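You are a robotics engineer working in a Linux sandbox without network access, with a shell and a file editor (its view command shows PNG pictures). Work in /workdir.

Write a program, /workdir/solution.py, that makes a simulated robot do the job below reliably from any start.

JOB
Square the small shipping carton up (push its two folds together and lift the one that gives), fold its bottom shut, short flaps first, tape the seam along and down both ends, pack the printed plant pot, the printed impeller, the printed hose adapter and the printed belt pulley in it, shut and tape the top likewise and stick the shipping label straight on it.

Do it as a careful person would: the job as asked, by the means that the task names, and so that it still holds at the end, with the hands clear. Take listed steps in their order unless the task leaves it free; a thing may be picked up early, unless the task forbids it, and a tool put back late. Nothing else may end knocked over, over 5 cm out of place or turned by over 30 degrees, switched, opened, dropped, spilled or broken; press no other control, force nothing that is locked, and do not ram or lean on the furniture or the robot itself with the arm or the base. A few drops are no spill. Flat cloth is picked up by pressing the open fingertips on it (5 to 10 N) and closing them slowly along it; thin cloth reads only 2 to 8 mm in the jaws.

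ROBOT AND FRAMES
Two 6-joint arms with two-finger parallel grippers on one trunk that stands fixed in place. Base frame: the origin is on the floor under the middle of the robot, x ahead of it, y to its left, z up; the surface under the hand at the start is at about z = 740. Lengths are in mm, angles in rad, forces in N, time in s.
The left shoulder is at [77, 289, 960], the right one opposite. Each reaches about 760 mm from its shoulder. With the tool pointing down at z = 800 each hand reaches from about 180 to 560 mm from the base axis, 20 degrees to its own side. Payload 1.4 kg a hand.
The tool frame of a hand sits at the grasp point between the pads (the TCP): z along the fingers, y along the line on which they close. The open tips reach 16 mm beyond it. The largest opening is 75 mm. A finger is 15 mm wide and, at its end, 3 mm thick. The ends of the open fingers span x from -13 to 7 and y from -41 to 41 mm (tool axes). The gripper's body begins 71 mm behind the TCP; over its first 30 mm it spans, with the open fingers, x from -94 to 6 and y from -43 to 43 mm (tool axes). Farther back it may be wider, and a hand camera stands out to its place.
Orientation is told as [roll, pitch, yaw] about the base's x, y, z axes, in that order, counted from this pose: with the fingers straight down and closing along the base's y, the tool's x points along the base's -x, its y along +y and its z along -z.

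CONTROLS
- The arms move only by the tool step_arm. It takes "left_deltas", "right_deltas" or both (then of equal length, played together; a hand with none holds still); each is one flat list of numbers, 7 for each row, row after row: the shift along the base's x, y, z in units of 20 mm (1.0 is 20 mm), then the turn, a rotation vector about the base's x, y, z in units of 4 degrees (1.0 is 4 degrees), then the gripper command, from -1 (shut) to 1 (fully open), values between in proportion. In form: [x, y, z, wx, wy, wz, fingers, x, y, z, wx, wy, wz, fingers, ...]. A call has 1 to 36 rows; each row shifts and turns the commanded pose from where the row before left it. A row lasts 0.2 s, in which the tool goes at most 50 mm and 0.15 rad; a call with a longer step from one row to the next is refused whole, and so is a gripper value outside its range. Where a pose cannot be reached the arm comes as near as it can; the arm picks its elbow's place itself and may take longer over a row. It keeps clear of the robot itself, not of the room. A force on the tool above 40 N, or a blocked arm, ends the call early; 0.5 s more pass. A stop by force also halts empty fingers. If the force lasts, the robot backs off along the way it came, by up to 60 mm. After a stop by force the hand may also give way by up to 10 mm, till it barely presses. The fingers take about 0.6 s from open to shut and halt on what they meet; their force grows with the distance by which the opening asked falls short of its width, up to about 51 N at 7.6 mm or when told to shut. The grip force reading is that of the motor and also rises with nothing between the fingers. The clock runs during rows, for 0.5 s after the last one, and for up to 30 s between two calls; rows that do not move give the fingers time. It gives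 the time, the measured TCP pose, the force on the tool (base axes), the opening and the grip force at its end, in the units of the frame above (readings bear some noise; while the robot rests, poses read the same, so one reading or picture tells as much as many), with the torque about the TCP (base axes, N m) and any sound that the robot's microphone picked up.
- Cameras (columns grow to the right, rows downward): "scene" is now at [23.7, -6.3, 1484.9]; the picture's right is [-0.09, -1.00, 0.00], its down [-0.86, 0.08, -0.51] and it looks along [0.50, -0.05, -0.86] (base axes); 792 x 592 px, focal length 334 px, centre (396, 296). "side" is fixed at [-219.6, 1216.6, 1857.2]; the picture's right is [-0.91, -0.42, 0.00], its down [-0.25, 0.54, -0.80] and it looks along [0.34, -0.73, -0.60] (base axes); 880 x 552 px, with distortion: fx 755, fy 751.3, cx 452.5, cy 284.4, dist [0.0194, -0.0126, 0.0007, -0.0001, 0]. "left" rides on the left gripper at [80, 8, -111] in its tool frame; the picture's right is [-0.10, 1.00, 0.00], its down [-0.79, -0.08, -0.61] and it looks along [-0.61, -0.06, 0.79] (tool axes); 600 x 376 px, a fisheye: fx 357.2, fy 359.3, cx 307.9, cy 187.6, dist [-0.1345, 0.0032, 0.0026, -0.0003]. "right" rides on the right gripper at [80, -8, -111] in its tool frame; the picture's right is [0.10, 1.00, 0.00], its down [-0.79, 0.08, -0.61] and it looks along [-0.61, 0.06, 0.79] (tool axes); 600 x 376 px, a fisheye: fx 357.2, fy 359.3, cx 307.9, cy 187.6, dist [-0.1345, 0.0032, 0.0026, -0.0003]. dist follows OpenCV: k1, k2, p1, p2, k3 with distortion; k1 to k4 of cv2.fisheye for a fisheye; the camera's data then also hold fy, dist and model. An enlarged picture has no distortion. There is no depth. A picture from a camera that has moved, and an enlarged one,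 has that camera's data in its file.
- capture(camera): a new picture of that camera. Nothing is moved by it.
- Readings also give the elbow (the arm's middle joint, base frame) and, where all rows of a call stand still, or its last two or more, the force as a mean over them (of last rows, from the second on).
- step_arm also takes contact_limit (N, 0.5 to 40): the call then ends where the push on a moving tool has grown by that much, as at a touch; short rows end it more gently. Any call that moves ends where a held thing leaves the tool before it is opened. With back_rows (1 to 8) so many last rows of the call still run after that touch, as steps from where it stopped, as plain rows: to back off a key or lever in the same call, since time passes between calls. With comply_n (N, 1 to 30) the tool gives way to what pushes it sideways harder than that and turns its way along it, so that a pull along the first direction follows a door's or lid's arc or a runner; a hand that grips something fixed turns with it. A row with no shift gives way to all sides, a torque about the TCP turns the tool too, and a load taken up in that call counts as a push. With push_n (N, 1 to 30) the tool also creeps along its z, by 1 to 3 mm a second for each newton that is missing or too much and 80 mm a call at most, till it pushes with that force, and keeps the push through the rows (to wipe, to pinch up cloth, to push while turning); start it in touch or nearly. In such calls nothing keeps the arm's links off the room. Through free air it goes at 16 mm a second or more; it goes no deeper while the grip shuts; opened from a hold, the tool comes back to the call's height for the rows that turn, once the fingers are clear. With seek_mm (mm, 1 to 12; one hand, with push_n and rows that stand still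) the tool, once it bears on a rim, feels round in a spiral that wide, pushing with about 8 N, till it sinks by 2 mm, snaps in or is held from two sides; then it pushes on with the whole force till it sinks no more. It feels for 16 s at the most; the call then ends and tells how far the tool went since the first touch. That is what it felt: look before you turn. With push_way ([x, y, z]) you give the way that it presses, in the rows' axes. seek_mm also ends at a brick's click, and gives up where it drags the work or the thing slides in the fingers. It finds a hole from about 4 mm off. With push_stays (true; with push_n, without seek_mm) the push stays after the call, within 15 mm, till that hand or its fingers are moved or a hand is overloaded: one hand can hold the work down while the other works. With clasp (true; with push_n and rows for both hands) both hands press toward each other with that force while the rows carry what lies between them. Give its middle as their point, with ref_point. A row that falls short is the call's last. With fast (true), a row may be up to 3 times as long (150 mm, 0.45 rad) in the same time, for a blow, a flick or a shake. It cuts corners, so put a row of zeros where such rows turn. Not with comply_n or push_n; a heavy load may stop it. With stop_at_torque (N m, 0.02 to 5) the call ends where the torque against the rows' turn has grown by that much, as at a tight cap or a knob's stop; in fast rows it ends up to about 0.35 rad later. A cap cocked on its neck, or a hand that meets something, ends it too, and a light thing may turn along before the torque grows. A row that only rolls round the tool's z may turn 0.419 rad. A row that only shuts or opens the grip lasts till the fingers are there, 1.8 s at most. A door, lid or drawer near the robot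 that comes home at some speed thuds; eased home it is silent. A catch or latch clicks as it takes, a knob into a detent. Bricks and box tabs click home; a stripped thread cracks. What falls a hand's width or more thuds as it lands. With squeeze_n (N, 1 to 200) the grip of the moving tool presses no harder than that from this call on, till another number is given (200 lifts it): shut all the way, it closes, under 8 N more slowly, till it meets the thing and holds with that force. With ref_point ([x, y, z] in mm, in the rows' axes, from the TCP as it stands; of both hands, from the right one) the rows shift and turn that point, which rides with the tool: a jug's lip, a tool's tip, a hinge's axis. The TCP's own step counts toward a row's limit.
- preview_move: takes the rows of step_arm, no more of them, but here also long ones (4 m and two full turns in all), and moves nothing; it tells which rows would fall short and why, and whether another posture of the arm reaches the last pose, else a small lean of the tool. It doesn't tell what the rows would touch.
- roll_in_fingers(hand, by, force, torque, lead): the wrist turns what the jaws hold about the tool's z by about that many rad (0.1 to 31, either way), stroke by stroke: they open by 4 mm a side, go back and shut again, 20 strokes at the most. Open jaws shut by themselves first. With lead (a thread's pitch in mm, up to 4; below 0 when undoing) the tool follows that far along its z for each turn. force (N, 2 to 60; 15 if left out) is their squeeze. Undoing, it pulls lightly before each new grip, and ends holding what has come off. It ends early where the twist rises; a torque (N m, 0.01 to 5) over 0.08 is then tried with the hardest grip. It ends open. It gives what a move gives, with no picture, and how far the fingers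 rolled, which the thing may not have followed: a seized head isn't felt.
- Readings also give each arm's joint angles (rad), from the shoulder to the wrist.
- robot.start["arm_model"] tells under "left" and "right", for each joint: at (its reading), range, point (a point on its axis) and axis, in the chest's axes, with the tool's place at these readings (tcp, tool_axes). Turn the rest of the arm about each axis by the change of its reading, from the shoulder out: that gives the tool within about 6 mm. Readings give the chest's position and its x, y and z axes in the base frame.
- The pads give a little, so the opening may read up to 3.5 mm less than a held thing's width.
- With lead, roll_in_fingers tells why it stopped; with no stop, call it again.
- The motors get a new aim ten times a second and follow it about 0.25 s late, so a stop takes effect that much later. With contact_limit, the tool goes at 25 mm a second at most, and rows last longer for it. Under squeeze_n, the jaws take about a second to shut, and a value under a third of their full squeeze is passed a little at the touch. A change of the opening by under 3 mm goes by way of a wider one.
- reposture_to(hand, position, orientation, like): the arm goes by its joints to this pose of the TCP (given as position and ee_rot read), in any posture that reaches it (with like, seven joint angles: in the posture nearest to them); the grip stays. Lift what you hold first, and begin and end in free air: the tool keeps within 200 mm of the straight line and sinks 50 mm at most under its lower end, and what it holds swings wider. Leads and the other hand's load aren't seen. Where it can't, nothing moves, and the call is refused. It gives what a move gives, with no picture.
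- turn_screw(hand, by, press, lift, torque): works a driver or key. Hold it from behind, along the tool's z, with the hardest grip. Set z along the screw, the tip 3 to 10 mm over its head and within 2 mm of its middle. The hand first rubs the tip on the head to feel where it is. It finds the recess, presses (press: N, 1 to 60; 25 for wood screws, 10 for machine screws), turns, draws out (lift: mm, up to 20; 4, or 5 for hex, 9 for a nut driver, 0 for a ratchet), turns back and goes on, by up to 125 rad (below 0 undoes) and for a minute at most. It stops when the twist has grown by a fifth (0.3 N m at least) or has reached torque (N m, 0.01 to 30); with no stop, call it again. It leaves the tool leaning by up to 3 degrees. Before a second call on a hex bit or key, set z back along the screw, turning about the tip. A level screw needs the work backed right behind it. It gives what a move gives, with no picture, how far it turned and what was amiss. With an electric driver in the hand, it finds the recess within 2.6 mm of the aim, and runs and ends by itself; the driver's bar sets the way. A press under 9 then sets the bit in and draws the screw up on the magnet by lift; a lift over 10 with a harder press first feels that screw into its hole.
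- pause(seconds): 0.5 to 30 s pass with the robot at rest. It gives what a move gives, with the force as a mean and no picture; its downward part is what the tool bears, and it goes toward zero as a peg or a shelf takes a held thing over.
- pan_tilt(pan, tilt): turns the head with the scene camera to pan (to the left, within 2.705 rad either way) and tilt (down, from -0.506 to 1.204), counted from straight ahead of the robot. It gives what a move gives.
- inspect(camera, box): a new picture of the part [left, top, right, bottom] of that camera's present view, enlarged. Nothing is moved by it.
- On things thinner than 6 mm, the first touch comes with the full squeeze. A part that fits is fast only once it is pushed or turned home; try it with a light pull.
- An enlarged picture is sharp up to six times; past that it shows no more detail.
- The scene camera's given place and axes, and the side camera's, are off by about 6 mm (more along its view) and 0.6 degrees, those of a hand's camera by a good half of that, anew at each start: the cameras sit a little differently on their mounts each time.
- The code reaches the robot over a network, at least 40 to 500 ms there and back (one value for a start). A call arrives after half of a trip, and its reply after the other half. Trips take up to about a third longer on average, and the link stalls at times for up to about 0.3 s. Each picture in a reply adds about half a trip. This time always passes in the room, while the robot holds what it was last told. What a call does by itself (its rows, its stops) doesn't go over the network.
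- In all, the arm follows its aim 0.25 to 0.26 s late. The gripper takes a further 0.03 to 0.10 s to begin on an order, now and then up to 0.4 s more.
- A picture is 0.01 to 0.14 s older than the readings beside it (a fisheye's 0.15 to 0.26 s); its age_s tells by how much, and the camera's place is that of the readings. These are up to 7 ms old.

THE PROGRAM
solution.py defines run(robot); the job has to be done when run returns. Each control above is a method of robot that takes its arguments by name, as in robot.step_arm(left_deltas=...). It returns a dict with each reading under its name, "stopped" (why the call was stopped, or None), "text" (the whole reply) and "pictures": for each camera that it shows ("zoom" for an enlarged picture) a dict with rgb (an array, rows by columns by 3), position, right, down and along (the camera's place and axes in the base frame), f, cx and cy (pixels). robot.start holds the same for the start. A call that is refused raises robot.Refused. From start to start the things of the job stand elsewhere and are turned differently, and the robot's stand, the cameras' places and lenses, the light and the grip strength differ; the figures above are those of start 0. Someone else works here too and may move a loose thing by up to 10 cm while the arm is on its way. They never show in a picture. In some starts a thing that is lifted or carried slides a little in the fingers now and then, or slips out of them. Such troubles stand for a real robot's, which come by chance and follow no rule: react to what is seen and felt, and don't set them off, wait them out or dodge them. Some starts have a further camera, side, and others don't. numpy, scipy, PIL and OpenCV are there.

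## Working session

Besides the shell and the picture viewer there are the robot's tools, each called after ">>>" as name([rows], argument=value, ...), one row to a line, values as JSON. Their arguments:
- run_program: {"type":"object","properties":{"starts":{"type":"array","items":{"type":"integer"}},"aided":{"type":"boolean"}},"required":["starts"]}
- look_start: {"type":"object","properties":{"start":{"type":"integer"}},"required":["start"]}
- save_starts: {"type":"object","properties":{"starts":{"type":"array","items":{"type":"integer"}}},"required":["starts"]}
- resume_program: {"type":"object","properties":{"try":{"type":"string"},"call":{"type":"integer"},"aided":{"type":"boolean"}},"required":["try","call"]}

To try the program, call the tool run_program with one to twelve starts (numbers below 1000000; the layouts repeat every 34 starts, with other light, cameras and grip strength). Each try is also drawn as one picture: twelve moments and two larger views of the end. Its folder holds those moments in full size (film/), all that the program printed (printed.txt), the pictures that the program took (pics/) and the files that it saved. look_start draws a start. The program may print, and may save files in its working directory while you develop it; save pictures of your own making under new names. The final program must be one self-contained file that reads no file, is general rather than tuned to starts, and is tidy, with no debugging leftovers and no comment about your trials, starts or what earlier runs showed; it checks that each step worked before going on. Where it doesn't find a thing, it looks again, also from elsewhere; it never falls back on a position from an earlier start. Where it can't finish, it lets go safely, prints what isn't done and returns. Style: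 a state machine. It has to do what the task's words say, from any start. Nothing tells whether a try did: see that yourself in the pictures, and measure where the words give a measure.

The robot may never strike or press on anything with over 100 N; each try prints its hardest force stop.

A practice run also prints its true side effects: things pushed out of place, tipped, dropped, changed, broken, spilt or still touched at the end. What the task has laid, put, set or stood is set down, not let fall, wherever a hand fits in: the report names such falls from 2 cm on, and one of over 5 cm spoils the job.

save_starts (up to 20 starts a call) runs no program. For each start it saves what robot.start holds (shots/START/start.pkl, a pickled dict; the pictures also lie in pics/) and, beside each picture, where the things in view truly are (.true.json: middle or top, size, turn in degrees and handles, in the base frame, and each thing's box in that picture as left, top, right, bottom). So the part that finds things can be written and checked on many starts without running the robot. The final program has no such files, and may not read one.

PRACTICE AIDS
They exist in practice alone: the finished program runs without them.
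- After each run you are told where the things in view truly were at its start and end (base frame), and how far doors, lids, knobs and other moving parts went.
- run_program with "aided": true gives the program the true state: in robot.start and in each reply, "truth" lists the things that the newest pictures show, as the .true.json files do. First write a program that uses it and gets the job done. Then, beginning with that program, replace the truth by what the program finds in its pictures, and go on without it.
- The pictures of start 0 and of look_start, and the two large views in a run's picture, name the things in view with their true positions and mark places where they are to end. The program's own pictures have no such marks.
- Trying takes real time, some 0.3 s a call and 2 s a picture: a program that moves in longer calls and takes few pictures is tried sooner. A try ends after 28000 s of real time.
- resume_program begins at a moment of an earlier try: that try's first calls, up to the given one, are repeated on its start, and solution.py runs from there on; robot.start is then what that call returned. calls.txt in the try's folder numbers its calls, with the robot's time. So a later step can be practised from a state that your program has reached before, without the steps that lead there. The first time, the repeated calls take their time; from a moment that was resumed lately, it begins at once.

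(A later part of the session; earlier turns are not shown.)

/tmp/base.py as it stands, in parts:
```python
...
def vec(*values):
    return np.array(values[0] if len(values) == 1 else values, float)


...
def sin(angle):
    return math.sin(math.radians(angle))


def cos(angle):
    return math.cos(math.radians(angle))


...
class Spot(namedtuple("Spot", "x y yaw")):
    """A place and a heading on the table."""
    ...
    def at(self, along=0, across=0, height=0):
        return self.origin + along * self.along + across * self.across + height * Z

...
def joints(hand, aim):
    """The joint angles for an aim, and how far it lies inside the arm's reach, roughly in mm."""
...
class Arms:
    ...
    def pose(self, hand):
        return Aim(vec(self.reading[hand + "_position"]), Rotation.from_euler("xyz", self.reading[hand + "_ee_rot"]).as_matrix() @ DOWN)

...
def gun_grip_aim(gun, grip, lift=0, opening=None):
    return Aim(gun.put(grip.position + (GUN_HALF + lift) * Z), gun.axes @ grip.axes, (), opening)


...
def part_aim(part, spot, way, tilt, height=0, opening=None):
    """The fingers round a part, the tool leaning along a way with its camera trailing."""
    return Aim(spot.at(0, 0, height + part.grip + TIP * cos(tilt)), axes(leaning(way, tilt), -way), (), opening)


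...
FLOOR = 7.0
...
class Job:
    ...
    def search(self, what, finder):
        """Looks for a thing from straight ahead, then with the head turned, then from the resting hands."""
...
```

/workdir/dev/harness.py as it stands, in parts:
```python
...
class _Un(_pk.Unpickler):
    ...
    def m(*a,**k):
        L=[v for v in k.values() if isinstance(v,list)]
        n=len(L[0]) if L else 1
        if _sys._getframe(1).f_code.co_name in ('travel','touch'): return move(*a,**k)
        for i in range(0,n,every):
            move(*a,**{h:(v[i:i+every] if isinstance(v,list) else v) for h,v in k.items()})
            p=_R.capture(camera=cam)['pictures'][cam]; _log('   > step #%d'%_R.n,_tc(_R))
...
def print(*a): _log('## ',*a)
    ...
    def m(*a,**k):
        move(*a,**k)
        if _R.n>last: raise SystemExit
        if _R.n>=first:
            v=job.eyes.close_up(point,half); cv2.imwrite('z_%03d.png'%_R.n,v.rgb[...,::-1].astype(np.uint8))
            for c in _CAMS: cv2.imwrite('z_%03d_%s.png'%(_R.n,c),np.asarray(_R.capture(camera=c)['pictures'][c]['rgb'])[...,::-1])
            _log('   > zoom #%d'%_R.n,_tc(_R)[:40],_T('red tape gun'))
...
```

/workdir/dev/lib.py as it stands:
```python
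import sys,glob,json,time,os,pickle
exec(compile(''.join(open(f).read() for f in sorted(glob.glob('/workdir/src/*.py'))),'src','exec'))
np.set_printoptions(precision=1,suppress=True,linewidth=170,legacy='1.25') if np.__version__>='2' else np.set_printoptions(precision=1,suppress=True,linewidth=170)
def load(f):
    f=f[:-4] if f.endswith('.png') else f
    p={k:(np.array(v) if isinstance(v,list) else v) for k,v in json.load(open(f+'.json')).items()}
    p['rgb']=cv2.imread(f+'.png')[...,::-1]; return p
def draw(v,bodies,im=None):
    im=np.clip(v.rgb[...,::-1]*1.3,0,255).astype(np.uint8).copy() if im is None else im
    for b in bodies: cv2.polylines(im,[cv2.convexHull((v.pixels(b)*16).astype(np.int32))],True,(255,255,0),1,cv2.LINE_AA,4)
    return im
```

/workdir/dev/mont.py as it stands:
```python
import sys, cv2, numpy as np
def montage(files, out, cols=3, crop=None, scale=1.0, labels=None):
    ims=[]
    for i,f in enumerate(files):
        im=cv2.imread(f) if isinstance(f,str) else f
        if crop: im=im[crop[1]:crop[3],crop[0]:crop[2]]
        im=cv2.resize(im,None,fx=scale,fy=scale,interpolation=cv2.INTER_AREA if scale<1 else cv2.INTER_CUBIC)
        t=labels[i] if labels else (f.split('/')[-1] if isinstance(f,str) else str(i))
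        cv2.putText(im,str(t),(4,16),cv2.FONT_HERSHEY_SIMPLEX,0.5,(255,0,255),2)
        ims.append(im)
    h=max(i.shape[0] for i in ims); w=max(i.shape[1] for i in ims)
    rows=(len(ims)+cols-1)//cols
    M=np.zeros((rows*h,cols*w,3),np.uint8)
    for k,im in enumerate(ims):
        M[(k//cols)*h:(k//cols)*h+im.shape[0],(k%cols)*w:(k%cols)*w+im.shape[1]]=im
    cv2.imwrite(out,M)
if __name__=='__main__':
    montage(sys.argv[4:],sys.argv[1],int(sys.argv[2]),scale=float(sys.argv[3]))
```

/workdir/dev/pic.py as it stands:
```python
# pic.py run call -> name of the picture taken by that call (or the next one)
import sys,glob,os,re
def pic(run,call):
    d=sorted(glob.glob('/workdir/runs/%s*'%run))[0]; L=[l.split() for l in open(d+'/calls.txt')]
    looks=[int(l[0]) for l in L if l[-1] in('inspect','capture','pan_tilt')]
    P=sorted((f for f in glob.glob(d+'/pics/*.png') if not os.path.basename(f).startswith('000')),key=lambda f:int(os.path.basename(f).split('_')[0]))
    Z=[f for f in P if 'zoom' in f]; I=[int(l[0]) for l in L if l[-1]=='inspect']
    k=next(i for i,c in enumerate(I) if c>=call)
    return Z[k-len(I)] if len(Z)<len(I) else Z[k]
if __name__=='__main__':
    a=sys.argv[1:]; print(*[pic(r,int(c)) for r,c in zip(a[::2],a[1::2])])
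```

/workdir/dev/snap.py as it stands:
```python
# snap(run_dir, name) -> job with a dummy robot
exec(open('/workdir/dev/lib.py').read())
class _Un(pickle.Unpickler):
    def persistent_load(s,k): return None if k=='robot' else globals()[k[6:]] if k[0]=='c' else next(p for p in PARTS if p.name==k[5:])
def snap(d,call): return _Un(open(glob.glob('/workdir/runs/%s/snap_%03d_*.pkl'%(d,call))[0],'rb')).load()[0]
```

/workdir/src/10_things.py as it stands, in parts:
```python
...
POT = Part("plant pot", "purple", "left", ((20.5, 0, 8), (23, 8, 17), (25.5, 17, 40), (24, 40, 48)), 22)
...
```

```bash
cd /workdir && ./lg 119 start25 | cut -c1-250 | grep -E "parts|== pack|fit_carton" | sed -n '/== pack/,$p' | head -30; sed -n 162,200p src/40_poses.py; python3 dev/mont.py view/a.png 3 0.8 $(python3 dev/pic.py 119_start25 418) $(python3 dev/pic.py 119_start25 420) $(python3 dev/pic.py 119_start25 439)
```

```text
== pack call 305
   > fit_carton #306 395,-2,90 [10.1 -8. ] q0.98 | C 473,-1,792 y-90.0 t90 in 396,0,748 lt=-9 rt=-7
   > fit_carton #324 395,-2,90 [] q0.98 | C 473,-1,792 y-90.0 t90 in 396,0,748 bb=90 bt=-12 bw=90 fb=90 ft=-8 lt=-9 rb=100 rt=-7 rw=89
   > parts [('plan', '369,325,764', 0), ('impe', '422,-92,763', 4), ('hose', '297,-542,759', 0), ('belt', '299,-479,751', 0)] C 481,-15,792 y-92.0 t90 in 404,-13,748 bb=90 bt=-
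== pack call 333
   > fit_carton #334 403,-15,88 [ 7.3 -7.9] q0.95 | C 481,-15,792 y-92.0 t90 in 404,-13,748 bt=-12 lt=-9 rt=-7
   > fit_carton #353 403,-15,88 [] q0.95 | C 481,-15,792 y-92.0 t90 in 404,-13,748 bb=90 bt=-12 bw=90 fb=90 ft=-8 lb=94 lt=-9 lw=89 rt=-7
   > parts [('plan', '369,325,764', 0), ('impe', '417,-89,763', 4), ('hose', '297,-542,759', 0), ('belt', '374,56,761', 3)] C 474,-12,792 y-92.0 t90 in 397,-9,748 bb=90 bt=-1
== pack call 361
   > fit_carton #362 396,-11,88 [ 3.6 -7.9] q0.95 | C 474,-12,792 y-92.0 t90 in 397,-9,748 lt=-9 rt=-7
   > fit_carton #381 396,-12,88 [] q0.95 | C 474,-12,792 y-92.0 t90 in 397,-9,748 bt=-12 bw=90 fb=90 ft=-8 lb=92 lt=-9 lw=89 rt=-7 rw=89
   > parts [('plan', '369,325,764', 0), ('impe', '418,-88,763', 4), ('hose', '421,14,767', 9), ('belt', '380,58,760', 2)] C 478,-12,792 y-94.0 t90 in 402,-7,748 bb=90 bw=90
== pack call 389
   > fit_carton #390 401,-9,86 [10.5 -8. ] q0.95 | C 478,-12,792 y-94.0 t90 in 402,-7,748 lt=-9 rt=-7
   > fit_carton #408 401,-9,86 [] q0.94 | C 478,-12,792 y-94.0 t90 in 402,-7,748 bt=-12 bw=90 fb=90 ft=-8 lt=-9 lw=89 rb=94 rt=-7 rw=89
   > parts [('plan', '373,-38,771', 11), ('impe', '410,-89,761', 1), ('hose', '414,11,766', 7), ('belt', '375,57,759', 1)] C 471,-17,792 y-96.0 t90 in 394,-9,748 bb=90 bt=-1
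== pack call 417
   > fit_carton #418 393,-12,84 [19.1 -7.7] q0.92 | C 471,-17,792 y-96.0 t90 in 394,-9,748 lt=-9 rt=-7
   > fit_carton #420 393,-12,84 [] q0.93 | C 471,-17,792 y-96.0 t90 in 394,-9,748 bt=-12 ft=-8 lb=90 lt=-9 lw=89 rb=90 rt=-7 rw=89
   > fit_carton #439 390,-43,80 [23.3 -8.1] q0.82 | C 467,-54,792 y-100.0 t90 in 392,-41,748 bt=-12 ft=-7 rt=73
   > fit_carton #439 390,-43,80 [ 9.5 -8. ] q0.82 | C 467,-54,792 y-100.0 t90 in 392,-41,748 bt=-12 ft=-7 rt=73
   > fit_carton #440 390,-43,80 [ 0.6 -7.8] q0.82 | C 467,-54,792 y-100.0 t90 in 392,-41,748 bt=-12 ft=-7 rt=73
   > fit_carton #440 390,-43,80 [ 0.6 -7.8] q0.82 | C 467,-54,792 y-100.0 t90 in 392,-41,748 bt=-12 ft=-7 rt=73
   > fit_carton #443 390,-45,80 [] q0.81 | C 467,-54,792 y-100.0 t90 in 392,-41,748 bb=90 bt=-12 bw=90 ft=-7 lt=89 lw=89 rb=89 rt=73 rw=89
   > fit_carton #443 390,-45,80 [] q0.81 | C 467,-54,792 y-100.0 t90 in 392,-41,748 bb=90 bt=-12 bw=90 ft=-7 lt=89 lw=89 rb=89 rt=73 rw=89
   > fit_carton #446 383,-66,87 [-18.6] q0.83 | C 462,-60,792 y-102.0 t90 in 387,-43,748 bb=90 bt=-28 bw=90 fb=90 ft=-23 lt=89 lw=89 rt=73 rw=89
   > fit_carton #446 383,-66,87 [-19.8] q0.83 | C 462,-60,792 y-102.0 t90 in 387,-43,748 bb=90 bt=-28 bw=90 fb=90 ft=-23 lt=89 lw=89 rt=73 rw=89
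   > fit_carton #452 371,-19,54 [ 60.7 -10.9] q0.84 | C 435,-63,792 y-126.0 t90 in 373,-18,748 ft=-10 rt=73
   > fit_carton #452 371,-20,54 [ 29.7 -11. ] q0.84 | C 435,-63,792 y-126.0 t90 in 373,-18,748 ft=-10 rt=73
   > fit_carton #459 372,-19,55 [  8.4 -10.1] q0.84 | C 435,-63,792 y-126.0 t90 in 373,-18,748 ft=-10 rt=73
TILTS = (8, 20, 35, 47)                   # at more than the last, the hand's camera would meet the table

# Where each part goes in the carton, how far the tool leans so that the hand fits in, where the hand enters, and at
# what height it moves aside. The places are a little too far out: the hand then nudges the carton, and so is at its wall.
Slot = namedtuple("Slot", "along across tilt entry height")
SLOTS = {IMPELLER: Slot(-84, 24, 40, -60, 26), PULLEY: Slot(84, -24, 40, 61, 26),
         ADAPTER: Slot(33, 25, 16, 25, 42), POT: Slot(-26, -25, 15, -19, 52)}
FLOOR = 7.0


def slot_aim(part, carton, along, across, height):
    """The hand with a part, so high over the carton's floor. High up it leans more, which lengthens its reach."""
    tilt = max(SLOTS[part].tilt, np.interp(height, (75, 120, 200), (15, 26, 38)))
    return part_aim(part, Spot(*carton.at(along, across)[:2], 0), -SIDE[part.hand] * carton.along, tilt, FLOOR + height)


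def label_goal(carton):
    return Spot(*carton.at(0, -18)[:2], carton.yaw)


def label_aim(label, height, skew, tilt, depth=13, opening=None):
    """The left fingers above and below the label's free end, at an angle to its length; the label dips by the tilt."""
    way = heading(label.yaw + 180 + skew)
    tool = rot(label.across, tilt) @ axes(way, cross(Z, way))
    return fingertip(label.at(LABEL_LENGTH / 2, 0, height) + depth * way, tool, opening)


def feeder_aim(label, skew, tilt):
    """The shut fingertips 18 mm over the feeder's top, turned as for taking the label."""
    return label_aim(label, LABEL_HEIGHT + 18, skew, tilt, 0, SHUT).shifted(-38 * label.along)


def label_burden(skew):
    return Burden(np.r_[rot(Y, -skew) @ vec(0, 0, 45), 50][None], 0, np.zeros(3))


def smoothing_aim(label, along, height, force=0):
    """The right fingertips on the label's middle line."""
    way = heading(label.yaw - 50)
```

View /workdir/view/a.png

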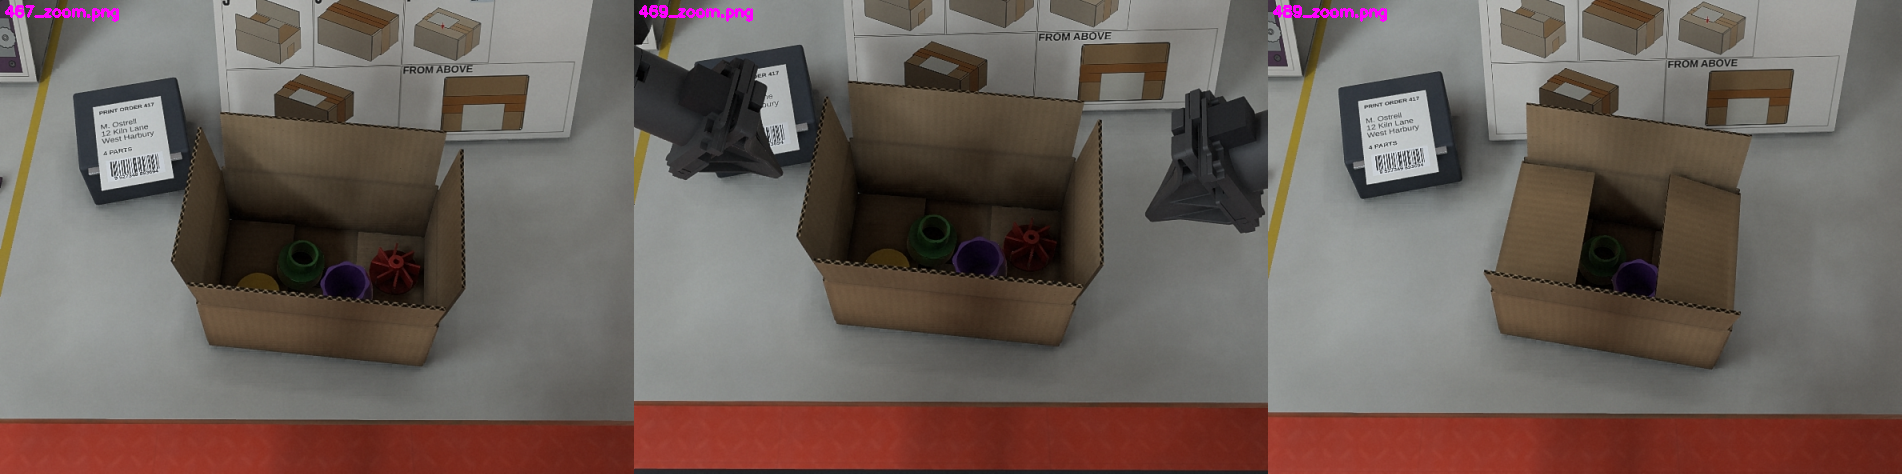

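```bash
cd /workdir && cat > dev/slots.py <<'E'
import re,glob,sys,numpy as np
for d in sorted(sum((glob.glob('/workdir/runs/%s_*'%r) for r in sys.argv[1:]),[])):
    L=open(d+'/log.txt').read().split('\n')
    P=[i for i,l in enumerate(L) if '> parts' in l]
    if not P: continue
    l=L[P[-1]]; m=re.search(r'C \S+ y(\S+) t\d+ in (-?\d+),(-?\d+)',l)
    if not m: continue
    y=np.radians(float(m[1])+180); c=np.array([float(m[2]),float(m[3])]); a=np.array([np.cos(y),np.sin(y)]); r=np.array([a[1],-a[0]])
    o=''
    for n,x,yy,z,t in re.findall(r"\('(\w+)', '(-?\d+),(-?\d+),(\d+)', (\d+)\)",l):
        p=np.array([float(x),float(yy)])-c; o+=' %s %4d %3d z%s t%-2s'%(n,p@a,p@r,z,t)
    f=[re.findall(r' e(\S+)',k) for k in L[P[-1]:] if re.search(r'fold_short:\d+ fol',k)]
    print(d[-11:],o,f[1] if len(f)>1 else '')
E
python3 dev/slots.py 118 119; grep -n "^IMPELLER\|^PULLEY\|^ADAPTER\|^POT" src/10_things.py; grep -n "def short_flap_aim" -A16 src/40_poses.py
```

```text
118_start10  plan  -16 -25 z768 t0  impe  -68  15 z762 t2  hose   27  21 z766 t7  belt   63 -17 z758 t0  ['-1,1,3', '3,-1,3']
118_start11  plan  -16 -24 z771 t12 impe  -79  15 z763 t4  hose   19  22 z769 t16 belt   65 -22 z762 t4  ['1,-1,3', '5,14,9']
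118_start14  plan  386 -42 z764 t0  impe  -71  21 z762 t2  hose   20  12 z765 t6  belt   69 -16 z758 t0  
118_start15  plan  325 -110 z764 t0  impe  -56  21 z762 t1  hose    9  13 z765 t4  belt   60 -21 z758 t0  
118_start16  plan  341  13 z764 t0  impe  -73  21 z761 t2  hose -501  19 z759 t0  belt   59 -15 z758 t0  
118_start17  plan  225 -104 z764 t0  impe  215  12 z753 t0  hose -546  15 z759 t0  belt -473 -30 z751 t0  ['-3,9,0', '0,-1,3']
/118_start2  plan  442 -46 z764 t0  impe  -84  16 z761 t2  hose -419  98 z759 t0  belt -390 -47 z751 t0  
118_start22  plan  396   4 z764 t0  impe  -74  18 z761 t1  hose -406  80 z759 t0  belt   59 -22 z758 t0  
/118_start3  plan  -18 -17 z770 t8  impe  -73  22 z761 t1  hose   29  23 z766 t8  belt   69 -18 z759 t1  ['4,7,5', '7,9,11']
/118_start4  plan  -26 -18 z771 t10 impe  -72  22 z761 t1  hose   26  19 z766 t8  belt   75 -22 z759 t1  ['0,7,3', '7,9,10']
/118_start5  plan  -11 -21 z773 t16 impe  -67  20 z765 t5  hose   17  21 z770 t18 belt   72 -21 z763 t7  ['3,-5,6', '3,9,11']
/118_start8  plan   -9 -23 z768 t0  impe  -67  16 z762 t2  hose   24  20 z765 t6  belt   71 -21 z758 t0  ['3,-6,4', '-1,7,4']
119_start11  plan  -21 -19 z770 t6  impe  -79  15 z760 t0  hose   26  19 z766 t7  belt   64 -24 z758 t0  ['3,-3,4', '4,12,8']
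119_start12  plan  375  92 z764 t0  impe  245  20 z753 t0  hose -460  56 z759 t0  belt -454 -14 z751 t0  ['0,6,3', '0,-4,4']
119_start14  plan  -24 -17 z771 t11 impe  -74  21 z761 t1  hose   20  15 z766 t7  belt   69 -18 z759 t1  ['2,2,4', '7,14,10']
119_start18  plan  -20 -18 z773 t18 impe  -70  19 z763 t4  hose   41  19 z771 t4  belt   78 -18 z761 t4  ['9,-8,14', '12,6,15']
119_start19  plan  -18 -19 z770 t5  impe  -74  22 z760 t0  hose   24  19 z765 t6  belt   68 -20 z758 t0  ['3,-3,4', '3,10,7']
119_start20  plan   -7 -21 z768 t0  impe  -55  22 z762 t2  hose   24  22 z765 t6  belt   70 -20 z758 t0  ['3,-7,6', '-2,0,1']
119_start21  plan  -15 -19 z771 t11 impe  -76  20 z762 t3  hose   20  18 z767 t9  belt   70 -26 z760 t2  ['4,4,1', '9,10,10']
119_start23  plan  -14 -24 z768 t0  impe  -71  10 z765 t5  hose   34  21 z771 t4  belt   72 -16 z761 t4  ['1,-3,5', '7,11,9']
119_start24  plan  197 -111 z764 t0  impe  240 -29 z753 t0  hose -507 -13 z759 t0  belt -417 -25 z751 t0  ['-5,5,-1', '-2,-1,2']
119_start25  plan  -31 -17 z771 t11 impe  -77  24 z761 t1  hose   21  17 z766 t7  belt   63 -25 z759 t1  ['6,5,1', '18,22,24']
/119_start3  plan  336 -54 z764 t0  impe  -79  18 z765 t7  hose   23  19 z767 t11 belt   72 -15 z760 t3  
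/119_start9  plan  -21 -21 z771 t11 impe  -74  15 z762 t2  hose   13  17 z765 t5  belt   58 -23 z758 t0  ['1,-3,4', '7,18,8']
37:POT = Part("plant pot", "purple", "left", ((20.5, 0, 8), (23, 8, 17), (25.5, 17, 40), (24, 40, 48)), 22)
38:IMPELLER = Part("impeller", "red", "left", ((27, 0, 4), (25, 4, 20), (8, 20, 26)), 3)
39:ADAPTER = Part("hose adapter", "green", "right", ((22.5, 0, 18), (25, 18, 22), (16, 22, 38)), 6)
40:PULLEY = Part("belt pulley", "yellow", "right", ((23, 0, 3), (20, 3, 19), (23, 19, 22)), 6)
74:def short_flap_aim(hand, carton, top, angle, gap=0, force=0, radius=50):
75-    out = SIDE[hand] * carton.along
76-    up_the_flap, off_the_flap = cos(angle) * Z - sin(angle) * out, cos(angle) * out + sin(angle) * Z
77-    point = carton.at(SIDE[hand] * 108.5, 0, top - 8) + radius * up_the_flap + (6 + gap) * off_the_flap
78-    tilt = float(np.interp(angle, (0, 75, 115, 165), (50, 25, 25, 8)))
79-    return fingertip(point, axes(leaning(-out, tilt), out), SHUT).pushing(-force * off_the_flap)
80-
81-
82-def brace_aim(hand, carton, top, gap=0):
83-    """The fingertips on an end wall, just under its flap."""
84-    return short_flap_aim(hand, carton, top, 0, gap, 0, -4)
85-
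86-
87-def spread_aim(hand, carton, long, angle, gap=0, force=0, radius=55):
88-    """The shut fingertips inside a long or a short top flap, which is folded out by an angle."""
89-    side = SIDE[hand] * carton.along
90-    out, hinge = (SIDE[hand] * carton.across, 74.5) if long else (side, 108.5)
```

```bash
cd /workdir && ./lg 119 start3 | cut -c1-200 | grep -B14 -A3 -E "## +pack" | grep -v resync | head -90; grep -n "def fit_carton" -A16 src/20_vision.py; grep -n "def standing_shape" -A14 src/10_things.py; grep -n "SPREAD" src/*.py
```

```text
#497 995s reach_roun:259 rea |l 425,312,771 e0,0,5 F0,-1,1 w75.0
#498 996s reach_roun:260 tou |l 427,311,761 e1,-1,5 F0,1,1 w75.0
#499 997s reach_roun:260 tou |l 427,312,756 e2,0,5 F1,1,1 w75.0
#500 999s reach_roun:260 tou |l 426,311,752 e1,-1,5 F-5,1,3 w75.0
#501 1000s reach_roun:260 tou |l 427,311,747 e2,0,6 F0,0,1 w75.0
#502 1001s reach_roun:260 tou |l 427,311,744 e2,0,6 F0,1,1 w75.0
#503 1002s reach_roun:260 tou |l 427,312,739 e2,0,5 F4,0,0 w75.0
#504 1003s reach_roun:260 tou |l 427,311,738 e2,0,9 F-2,0,4 w75.0
#505 1004s reach_roun:261 rea |l 421,311,764 e-4,-1,0 F1,0,-3 w75.0
   > refine_part #507 plant pot 422,311,0 from 421,311,0 | 420,312,764 y91.0 t0
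#508 1006s reach_roun:269 rea |l 424,311,765 e-2,0,3 F-4,2,1 w75.0
#509 1007s reach_roun:270 set |l 425,311,762 e-4,0,3 F-2,1,1 w75.0
#510 1009s pick:285 fin |l 426,311,763 e-2,0,3 F0,1,1 w51.0
#511 1011s pick:286 pic |l 424,310,831 e-2,0,0 F1,0,-2 w51.0
##  pack: the left hand cannot reach [480. -43. 982.]
== recover call 511
#513 1015s draw_back:121 dra |l 420,310,885 e-2,-1,-1 F4,0,-1 w51.0
#514 1016s let_go:102 tra |r 399,-300,1223 e5,0,3 F1,0,2 w61.3
--
#528 1039s reach_roun:246 tra |l 425,313,829 e1,0,1 F6,-1,1 w75.0
   > refine_part #530 plant pot 419,311,0 from 420,313,0 | 417,312,764 y91.0 t0
#531 1043s reach_roun:259 rea |l 425,312,768 e1,-1,2 F1,0,1 w75.0
#532 1044s reach_roun:260 tou |l 426,312,759 e3,0,3 F1,0,2 w75.0
#533 1045s reach_roun:260 tou |l 425,312,751 e2,0,2 F0,0,1 w75.0
#534 1047s reach_roun:260 tou |l 425,311,743 e1,-1,2 F-6,0,2 w75.0
#535 1048s reach_roun:260 tou |l 424,312,739 e1,0,6 F-2,0,4 w75.0
#536 1049s reach_roun:260 tou |l 424,312,738 e1,0,10 F-2,-1,6 w75.0
#537 1050s reach_roun:261 rea |l 421,313,762 e-2,1,-2 F-1,0,-3 w75.0
   > refine_part #539 plant pot 420,312,0 from 419,311,0 | 417,312,764 y91.0 t0
#540 1053s reach_roun:269 rea |l 421,312,762 e-3,0,0 F-3,1,0 w75.0
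#541 1053s reach_roun:270 set |l 426,312,763 e0,0,2 F-2,0,0 w75.0
#542 1056s pick:285 fin |l 425,312,762 e0,0,1 F0,1,0 w51.0
#543 1057s pick:286 pic |l 422,311,827 e-2,-1,-5 F1,1,-4 w51.0
##  pack: the left hand cannot reach [474. -43. 982.]
== recover call 543
#545 1061s draw_back:121 dra |l 418,311,876 e-1,0,-5 F0,0,-2 w51.0
#546 1062s let_go:102 tra |r 394,-300,1219 e0,0,-1 F0,0,1 w61.3
--
#564 1090s reach_roun:260 tou |l 423,311,758 e1,-1,2 F0,0,0 w75.0
#565 1091s reach_roun:260 tou |l 424,312,751 e2,0,3 F0,0,1 w75.0
#566 1092s reach_roun:260 tou |l 425,312,743 e3,0,2 F-3,-1,4 w75.0
#567 1094s reach_roun:260 tou |l 423,312,739 e2,-1,5 F-2,0,5 w75.0
#568 1095s reach_roun:260 tou |l 423,312,738 e2,-1,10 F-1,1,7 w75.0
#569 1096s reach_roun:261 rea |l 420,310,762 e-2,-2,-1 F0,1,-4 w75.0
   > refine_part #571 plant pot 418,310,0 from 417,310,0 | 415,312,764 y91.0 t0
#572 1098s reach_roun:269 rea |l 421,310,762 e-1,0,1 F-2,0,1 w75.0
#573 1100s pick:285 fin |l 423,310,763 e1,-1,2 F0,1,0 w51.0
#574 1102s pick:286 pic |l 420,310,827 e-2,-1,-5 F-3,0,-3 w51.0
#575 1107s pack:839 tra |l 468,-52,969 e-2,1,0 F9,-5,3 w51.0
   > fit_carton #576 455,-23,87 [] q0.92 | C 532,-28,792 y-93.0 t90 in 455,-24,748 bt=-11 bw=89 fb=90 ft=-13 lt=-9 lw=90 rb=97 rt=-6 rw=90
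   ! left hand out of reach, approached as far as the arm can: row 10 (row 10: the arm can't take that pose from this posture; short by 7.0 mm and 0.035 rad)
#577 1111s pack:843 pac |l 471,-48,866 e0,0,0 F-4,3,1 w51.0
##  pack: the move ended early: a pose was out of reach
== recover call 577
   ! left hand out of reach, approached as far as the arm can: row 5 (row 5: the arm can't take that pose from this posture; short by 12.0 mm and 0.017 rad)
#579 1114s draw_back:121 dra |l 468,-43,898 e0,0,0 F-2,2,-2 w51.0
--
#599 1146s reach_roun:260 tou |l 423,312,752 e1,0,3 F0,0,1 w75.0
#600 1147s reach_roun:260 tou |l 424,311,745 e1,0,3 F1,1,3 w75.0
#601 1148s reach_roun:260 tou |l 423,312,739 e0,1,3 F-1,0,2 w75.0
#602 1150s reach_roun:260 tou |l 423,312,739 e0,0,10 F-2,1,6 w75.0
#603 1151s reach_roun:261 rea |l 422,311,760 e-1,0,-4 F0,0,-3 w75.0
   > refine_part #605 plant pot 420,311,0 from 419,311,0 | 417,313,764 y91.0 t0
#606 1153s reach_roun:269 rea |l 423,312,761 e0,1,-1 F-6,0,2 w75.0
#607 1155s pick:285 fin |l 424,311,761 e0,0,-1 F0,0,1 w51.2
#608 1157s pick:286 pic |l 422,311,830 e-2,-1,-2 F0,1,-2 w51.2
#609 1163s pack:839 tra |l 472,-48,976 e1,5,7 F4,-3,0 w51.2
#610 1164s pack:840 set |l 470,-53,966 e0,5,2 F-3,2,-1 w51.0
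   > fit_carton #611 455,-23,87 [] q0.92 | C 532,-28,792 y-93.0 t90 in 455,-24,748 bt=-11 bw=89 fb=90 ft=-13 lt=-9 lw=90 rb=97 rt=-6 rw=90
   ! left hand out of reach, approached as far as the arm can: row 10 (row 10: the arm can't take that pose from this posture; short by 8.0 mm and 0.035 rad)
#612 1167s pack:843 pac |l 475,-48,871 e0,0,0 F-5,3,3 w51.0
##  pack: the move ended early: a pose was out of reach
== recover call 612
   ! left hand out of reach, approached as far as the arm can: row 6 (row 6: joint 4 at its end (1 is at the shoulder); short by 10.0 mm and 0.0 rad)
#614 1171s draw_back:121 dra |l 468,-44,918 e0,0,0 F2,0,-2 w51.0
327:def fit_carton(view, guess, shape, extra=(), reach=0):
328-    """Fits shape(*extra) to the picture near a guess; gives its spot, the extra values and the fit's quality."""
329-    match = Match(view, lambda v: [[Spot(*v[:3]).put(body) for body in shape(*v[3:])]], view.evidence(view.colour("card"), view.colour("black")))
330-    shifts = np.arange(-reach, reach + 1, 25) if reach else (-18, 0, 18)
331-    guesses = [(guess.x + x, guess.y + y, guess.yaw + yaw, *extra) for x in shifts for y in shifts for yaw in ((-20, 0, 20) if reach else (0,))]
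332-    values = match.best(guesses, (8, 8, 4) + (8,) * len(extra))
333-    return Spot(*values[:3]), values[3:], match.quality(values) - match.spill(values)
334-
335-
336-def find_posture(view, guess, depth, height):
337-    """About where the squared carton is, and which way up, by where its dark inside or its tape shows."""
338-    spot, _, quality = fit_carton(view, guess, lambda: [corners((-END, -depth / 2, 0), (END, depth / 2, height))], (), 100)
339-    top = view.silhouette([spot.put(corners((-95, -65, height), (95, 65, height)))]) & view.seen > 0
340-    near = view.silhouette([spot.put(corners((-95, depth / 2, 20), (95, depth / 2, 150)))]) & view.seen > 0
341-    if quality < .6 or min(top.sum(), near.sum()) < 100:
342-        raise Trouble("the carton was not found")
343-    _, saturation, value = view.hsv
113:def standing_shape(top, flaps=()):
114-    """The walls, and the upper flaps (left, right, near, far) folded in by their angles."""
115-    bodies = [corners((-END, -FLANK, 0), (END, FLANK, top - 3))]
116-    for angle, out, hinge, width in zip(flaps, (X, -X, Y, -Y), (END - 3, END - 3, FLANK, FLANK), (71, 71, 110, 110)):
117-        edge = hinge * out + (top - 4) * Z + width * np.outer((1, -1), cross(Z, out))
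118-        bodies.append(np.vstack([edge, edge + FLAP * (cos(angle) * Z - sin(angle) * out)]))
119-    return bodies
120-
121-
122-def room_boxes(bench):
123-    """The walls, the door beside the bench with its frame, and the next job's things beyond the yellow line."""
124-    return [Box(bench, (-900, -1200, -200), (700, -1010, 900)), Box(bench, (-900, -1200, -200), (-80, -905, 900)),
125-            Box(bench, (-190, -1200, -200), (-75, -883, 900)),
126-            Box(bench, (630, -1200, -200), (800, 900, 900)), Box(bench, (70, 40, 0), (300, 150, 45)),
127-            Box(bench, (50, 150, 0), (330, 700, 95)), Box(Spot(*bench.at(370, -220)[:2], bench.yaw), (0, -215, 0), (90, 215, 300), BOARD_LEAN)]
src/40_poses.py:4:SPREAD = 12                               # how far the short top flaps stand out for packing
src/60_job.py:817:        self.spread(True, -SPREAD if self.packed else 0)
src/60_job.py:832:        shape, near, far = self.face_open_carton(-SPREAD, part)
```

```bash
cd /workdir && for s in 14 9 20; do echo "--- $s"; ./lg 119 start$s | cut -c1-200 | grep -B4 -E "## .*(reach|left the tool|not in the hand)" ; done
```

```text
--- 14
#408 827s pack:840 set |l 459,-60,969 e0,3,1 F-2,2,-1 w50.0
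   > fit_carton #409 442,-31,83 [] q0.93 | C 519,-39,792 y-97.0 t90 in 443,-31,748 bt=-12 bw=89 fb=90 ft=-9 lt=-13 lw=90 rb=95 rt=-10 rw=90
   ! left hand out of reach, approached as far as the arm can: row 11 (row 11: the arm can't take that pose from this posture; short by 9.0 mm and 0.035 rad)
#410 831s pack:843 pac |l 457,-54,855 e0,0,0 F-3,3,0 w50.0
##  pack: the move ended early: a pose was out of reach
--- 9
#135 281s fold_long_:621 fol |l 409,-27,929 e0,1,2 F-2,-1,10 w2.6
#137 289s fold_long_:624 fol |l 418,-15,952 e3,5,5 F-3,3,0 w3.0
   ! left hand out of reach, approached as far as the arm can: row 1 (row 1: the arm can't take that pose from this posture; short by 0.0 mm and 0.052 rad)
#138 290s fold_long_:625 fin |l 418,-15,952 e0,0,0 F0,0,-1 w21.8
##  fold_long_flaps: the move ended early: a pose was out of reach
--
#385 761s pack:840 set |l 428,-96,969 e1,4,0 F7,-6,2 w49.8
   > fit_carton #386 410,-67,85 [] q0.95 | C 488,-70,792 y-96.0 t90 in 412,-62,748 bt=-11 bw=92 fb=90 ft=-9 lt=-8 lw=87 rb=93 rt=-8 rw=87
   ! left hand out of reach, approached as far as the arm can: row 11 (row 11: the arm can't take that pose from this posture; short by 5.0 mm and 0.017 rad)
#387 764s pack:843 pac |l 428,-93,857 e0,0,0 F-3,3,1 w49.8
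##  pack: the move ended early: a pose was out of reach
--- 20
#101 150s lay_gun:339 lay |r 297,-373,755 e14,-13,6 F1,-1,3 w21.8
#102 151s lay_gun:341 lay |r 294,-372,752 e12,-12,4 F1,0,3 w21.8
   ! right hand out of reach, approached as far as the arm can: row 1 (row 1: the arm can't take that pose from this posture; short by 0.0 mm and 0.07 rad)
#103 153s lay_gun:346 fin |r 296,-374,752 e0,0,0 F1,0,0 w55.7
##  fetch_gun: the move ended early: a pose was out of reach
--
#225 452s reach_roun:246 tra |r 304,-398,816 e2,1,1 F0,1,0 w59.5
   > refine_gun #227 324,-433,-71 from 331,-430,-70 | 331,-427,769 y-69.0 t0
   ! right hand out of reach, approached as far as the arm can: row 3 (row 3: joint 6 at its end (1 is at the shoulder); short by 10.0 mm and 0.0 rad)
#228 455s reach_roun:259 rea |r 300,-399,799 e0,0,0 F0,0,2 w59.5
##  tape: the move ended early: a pose was out of reach
--
#388 796s reach_roun:269 rea |r 497,-528,782 e3,-4,7 F-5,1,1 w74.9
#389 797s reach_roun:270 set |r 492,-524,772 e1,-3,3 F5,-1,0 w74.9
#390 801s pick:285 fin |r 493,-524,775 e2,-3,6 F-4,1,1 w0.0
#391 803s pick:286 pic |r 511,-531,853 e17,-6,8 F-8,1,-1 w0.0
##  pack: the belt pulley is not in the hand
--
#477 942s reach_roun:269 rea |l 348,322,765 e0,0,-1 F3,1,-1 w74.6
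#478 944s pick:285 fin |l 348,322,766 e0,0,0 F0,0,-1 w48.0
   ! stopped in row 5 (left hand): the held thing left the tool; the commanded pose is now the measured one
#479 946s pick:286 pic |l 346,322,834 e0,0,0 F-3,2,0 w24.7
##  pack: the move ended early: stopped in row 5 (left hand): the held thing left the tool; the commanded pose is now the measured one
--
#609 1249s lay_gun:339 lay |r 308,-406,760 e12,-8,11 F-5,1,9 w21.8
#610 1251s lay_gun:341 lay |r 308,-404,759 e12,-6,10 F-1,1,15 w21.8
   ! right hand out of reach, approached as far as the arm can: row 1 (row 1: joint 6 at its end (1 is at the shoulder); short by 0.0 mm and 0.052 rad)
#611 1253s lay_gun:346 fin |r 309,-404,760 e0,0,0 F0,0,0 w55.7
##  tape: the move ended early: a pose was out of reach
```

```bash
cd /workdir && cat > /tmp/t.py <<'E'
exec(open('/workdir/dev/snap.py').read())
np.set_printoptions(precision=3)
for d,c,h in (('119_start20',103,'right'),('119_start20',228,'right'),('119_start20',611,'right'),('119_start9',138,'left'),('119_start9',387,'left'),('119_start14',410,'left'),('119_start3',577,'left')):
    j=snap(d,c); r=j.arms.reading
    q=np.delete(vec(r[h+'_joint angles']),2); m,sp=joints(h,j.arms.pose(h))
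    print(d,c,q,m-q,round(sp), j.plan.parking)
j=snap('119_start20',228)
for g in (j.plan.parking,Spot(324,-433,-71)):
  for grip in j.plan.grips:
    print([ (joints('right',gun_grip_aim(g,grip,l))[0], round(joints('right',gun_grip_aim(g,grip,l))[1])) for l in (0,66)])
import pickle
st=pickle.load(open('/workdir/shots/0/start.pkl','rb'))
print([(k['range']) for k in st['arm_model']['right']['joints']] if 'joints' in st['arm_model']['right'] else st['arm_model']['right'])
for c in (Spot(455,-23,87),Spot(442,-31,83),Spot(410,-67,85)):
    print([[round(joints('left',part_aim(POT,Spot(*c.at(-19,5)[:2],0),-c.along,t,FLOOR+h))[1]) for t in ts] for h,ts in ((52,(15,17)),(75,(15,21)),(120,(26,28,30)),(200,(38,42)))])
E
python3 /tmp/t.py
```

```text
119_start20 103 [-0.398  0.326  2.393  0.361  1.616  0.819] [ 0.     0.001 -0.    -0.002  0.001 -0.002] 132 Spot(x=326, y=-429, yaw=-70)
119_start20 228 [-0.136  0.047  2.555  0.452  1.721 -2.053] [ 0.    -0.002  0.     0.001 -0.001 -0.   ] 1 Spot(x=326, y=-429, yaw=-70)
119_start20 611 [-0.124  0.225  2.613  0.18   1.763 -2.039] [ 0.002  0.001  0.    -0.002 -0.     0.001] 4 Spot(x=326, y=-429, yaw=-70)
119_start9 138 [ 1.004  0.248  2.197 -0.454  2.231 -0.644] [-0.001 -0.     0.001 -0.001 -0.001  0.001] 171 Spot(x=452, y=-507, yaw=-130)
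119_start9 387 [ 0.803  1.241  0.283  1.401  1.353 -0.829] [-0.    -0.009  0.019 -0.01  -0.001  0.   ] 0 Spot(x=452, y=-507, yaw=-130)
119_start14 410 [ 0.705  1.222  0.328  1.417  1.309 -0.963] [ 0.     0.002 -0.003  0.002  0.001 -0.001] 0 Spot(x=575, y=-429, yaw=45)
119_start3 577 [ 0.67   1.206  0.325  1.4    1.29  -0.929] [ 0.001  0.007 -0.016  0.007 -0.001 -0.001] 0 Spot(x=383, y=-426, yaw=-85)
[(array([-0.402,  0.344,  2.405,  0.393,  1.571,  0.82 ]), 130), (array([-0.402,  0.136,  2.314,  0.692,  1.571,  0.82 ]), 148)]
[(array([-0.13 ,  0.249,  2.629,  0.182,  1.726, -2.056]), 1), (array([-0.13 , -0.022,  2.535,  0.547,  1.726, -2.056]), 1)]
[(array([-0.417,  0.344,  2.404,  0.394,  1.571,  0.823]), 130), (array([-0.417,  0.136,  2.314,  0.692,  1.571,  0.823]), 148)]
[(array([-0.144,  0.25 ,  2.628,  0.183,  1.726, -2.053]), 1), (array([-0.144, -0.021,  2.535,  0.547,  1.726, -2.053]), 1)]
{'at': [0.51278, 0.23213, 0.0, 1.66487, 1.24896, 1.56818, 0.51365], 'range': [[-2.58309, 3.01942], [-1.53589, 2.05949], [0.0, 0.0], [0.03491, 3.05433], [-1.53589, 1.53589], [0.03491, 3.10669], [-2.05949, 2.05949]], 'point': [[60.0, -300.0, -40.9], [77.4, -290.2, 0.0], [77.4, -290.2, 0.0], [130.3, -260.4, 256.9], [349.3, -137.1, 235.2], [383.5, -117.9, 161.1], [348.9, -137.3, 125.9]], 'axis': [[0.0, 0.0, 1.0], [-0.4906, 0.8714, 0.0], [0.0, 0.0, 0.0], [-0.4906, 0.8714, 0.0], [-0.4906, 0.8714, 0.0], [-0.8714, -0.4906, 0.0044], [-0.0052, 0.0002, -1.0]], 'slides': [False, False, False, False, False, False, False], 'tcp': [304.2, -137.2, -4.8], 'tool_axes': [[-1.0, 0.0008, 0.0052], [0.0008, 1.0, 0.0002], [-0.0052, 0.0002, -1.0]]}
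[[8, 13], [2, 17], [15, 20, 25], [11, 22]]
[[13, 17], [7, 21], [18, 23, 27], [12, 22]]
[[11, 17], [5, 22], [22, 27, 33], [21, 33]]
```

```bash
cd /workdir && for s in 19 20; do echo "--- $s"; ./lg 119 start$s | cut -c1-200 | grep -B26 -A36 -E "## .*(not in the hand)" | grep -v resync | grep -E "refine_part|reach_r|pick|##" ; done
```

```text
--- 19
#332 695s reach_roun:246 tra |r 493,-482,821 e1,1,9 F0,0,2 w74.8
   > refine_part #334 belt pulley 484,-475,0 from 488,-474,0 | 486,-474,751 y-155.0 t0
#335 699s reach_roun:259 rea |r 490,-484,775 e1,0,9 F1,1,1 w74.8
#336 700s reach_roun:260 tou |r 491,-485,766 e2,0,10 F1,0,1 w74.8
#337 701s reach_roun:261 rea |r 486,-485,773 e-3,0,1 F0,-1,-2 w74.8
   > refine_part #339 belt pulley 481,-466,0 from 484,-475,0 | 486,-474,751 y-155.0 t0
#340 704s reach_roun:259 rea |r 487,-476,785 e2,-1,11 F-1,-1,2 w74.8
#341 706s reach_roun:260 tou |r 487,-475,773 e2,0,9 F0,0,1 w74.8
#342 707s reach_roun:261 rea |r 482,-474,781 e-3,1,2 F-7,0,0 w74.8
   > refine_part #344 belt pulley 479,-457,0 from 481,-466,0 | 486,-474,751 y-155.0 t0
#345 709s reach_roun:269 rea |r 484,-467,782 e0,-1,5 F7,-2,-3 w74.8
#346 710s reach_roun:270 set |r 484,-468,781 e1,-2,8 F0,0,4 w74.8
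#347 715s pick:285 fin |r 483,-467,781 e0,-1,7 F-2,0,0 w0.0
#348 716s pick:286 pic |r 482,-468,849 e-1,-1,2 F1,0,-4 w0.0
##  pack: the belt pulley is not in the hand
#358 732s reach_roun:246 tra |r 489,-482,814 e1,2,2 F0,0,3 w74.8
   > refine_part #360 belt pulley 485,-475,0 from 484,-474,0 | 486,-474,751 y-155.0 t0
#361 736s reach_roun:259 rea |r 490,-486,769 e2,0,3 F1,0,2 w74.8
#362 737s reach_roun:260 tou |r 489,-485,759 e1,1,3 F1,0,1 w74.8
#363 738s reach_roun:260 tou |r 489,-484,751 e1,2,2 F-2,0,3 w74.8
#364 739s reach_roun:260 tou |r 489,-485,744 e1,1,3 F1,0,2 w74.8
#365 740s reach_roun:260 tou |r 489,-486,743 e1,0,9 F-3,2,6 w74.8
#366 741s reach_roun:261 rea |r 486,-485,744 e-2,1,-6 F4,-1,-4 w74.8
   > refine_part #368 belt pulley 488,-476,0 from 485,-475,0 | 486,-474,751 y-155.0 t0
#369 744s reach_roun:269 rea |r 491,-487,749 e-1,-1,1 F-3,1,1 w74.8
#370 746s pick:285 fin |r 491,-486,748 e-1,0,0 F-1,0,0 w44.8
#371 748s pick:286 pic |r 488,-486,813 e-4,-1,-5 F-1,0,-4 w44.8
#385 780s reach_roun:246 tra |r 378,-301,812 e0,1,0 F-5,1,0 w74.8
--- 20
#375 782s reach_roun:246 tra |r 487,-533,819 e5,-1,7 F-15,4,0 w74.9
   > refine_part #377 belt pulley 493,-533,0 from 487,-523,0 | 487,-522,751 y-113.0 t0
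#378 785s reach_roun:259 rea |r 487,-538,775 e4,0,9 F0,0,2 w74.9
#379 787s reach_roun:260 tou |r 487,-538,765 e4,-1,9 F0,0,1 w74.9
#380 788s reach_roun:261 rea |r 483,-537,769 e0,1,-2 F-3,2,-2 w74.9
   > refine_part #382 belt pulley 494,-522,0 from 493,-533,0 | 487,-522,751 y-113.0 t0
#383 791s reach_roun:259 rea |r 493,-535,781 e4,-3,9 F3,-1,1 w74.9
#384 793s reach_roun:260 tou |r 491,-534,771 e2,-2,8 F-4,0,0 w74.9
#385 793s reach_roun:261 rea |r 490,-533,776 e0,-2,-1 F5,-2,-2 w74.9
   > refine_part #387 belt pulley 498,-516,0 from 494,-522,0 | 487,-522,751 y-113.0 t0
#388 796s reach_roun:269 rea |r 497,-528,782 e3,-4,7 F-5,1,1 w74.9
#389 797s reach_roun:270 set |r 492,-524,772 e1,-3,3 F5,-1,0 w74.9
#390 801s pick:285 fin |r 493,-524,775 e2,-3,6 F-4,1,1 w0.0
#391 803s pick:286 pic |r 511,-531,853 e17,-6,8 F-8,1,-1 w0.0
##  pack: the belt pulley is not in the hand
#401 823s reach_roun:246 tra |r 482,-529,815 e1,2,3 F-14,4,0 w74.9
   > refine_part #403 belt pulley 492,-533,0 from 486,-522,0 | 487,-522,751 y-113.0 t0
#404 826s reach_roun:259 rea |r 488,-536,770 e4,3,4 F12,-3,-1 w74.9
#405 827s reach_roun:260 tou |r 487,-537,759 e2,2,3 F0,0,1 w74.9
#406 828s reach_roun:260 tou |r 487,-537,753 e3,2,3 F-1,1,1 w74.9
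#407 829s reach_roun:260 tou |r 487,-537,749 e2,2,6 F-5,2,3 w74.9
#408 831s reach_roun:260 tou |r 487,-537,748 e3,1,10 F-1,1,3 w74.9
#409 832s reach_roun:261 rea |r 485,-537,750 e1,2,-4 F7,-1,-2 w74.9
   > refine_part #411 belt pulley 490,-530,0 from 492,-533,0 | 487,-522,751 y-113.0 t0
#412 834s reach_roun:269 rea |r 485,-537,750 e0,2,-3 F-1,0,0 w74.9
#413 835s reach_roun:270 set |r 485,-538,752 e0,3,-3 F8,-2,-3 w74.9
#414 838s pick:285 fin |r 484,-539,754 e-1,2,-1 F-3,0,0 w44.9
#415 839s pick:286 pic |r 484,-538,817 e-1,1,-6 F-3,0,-2 w44.9
```

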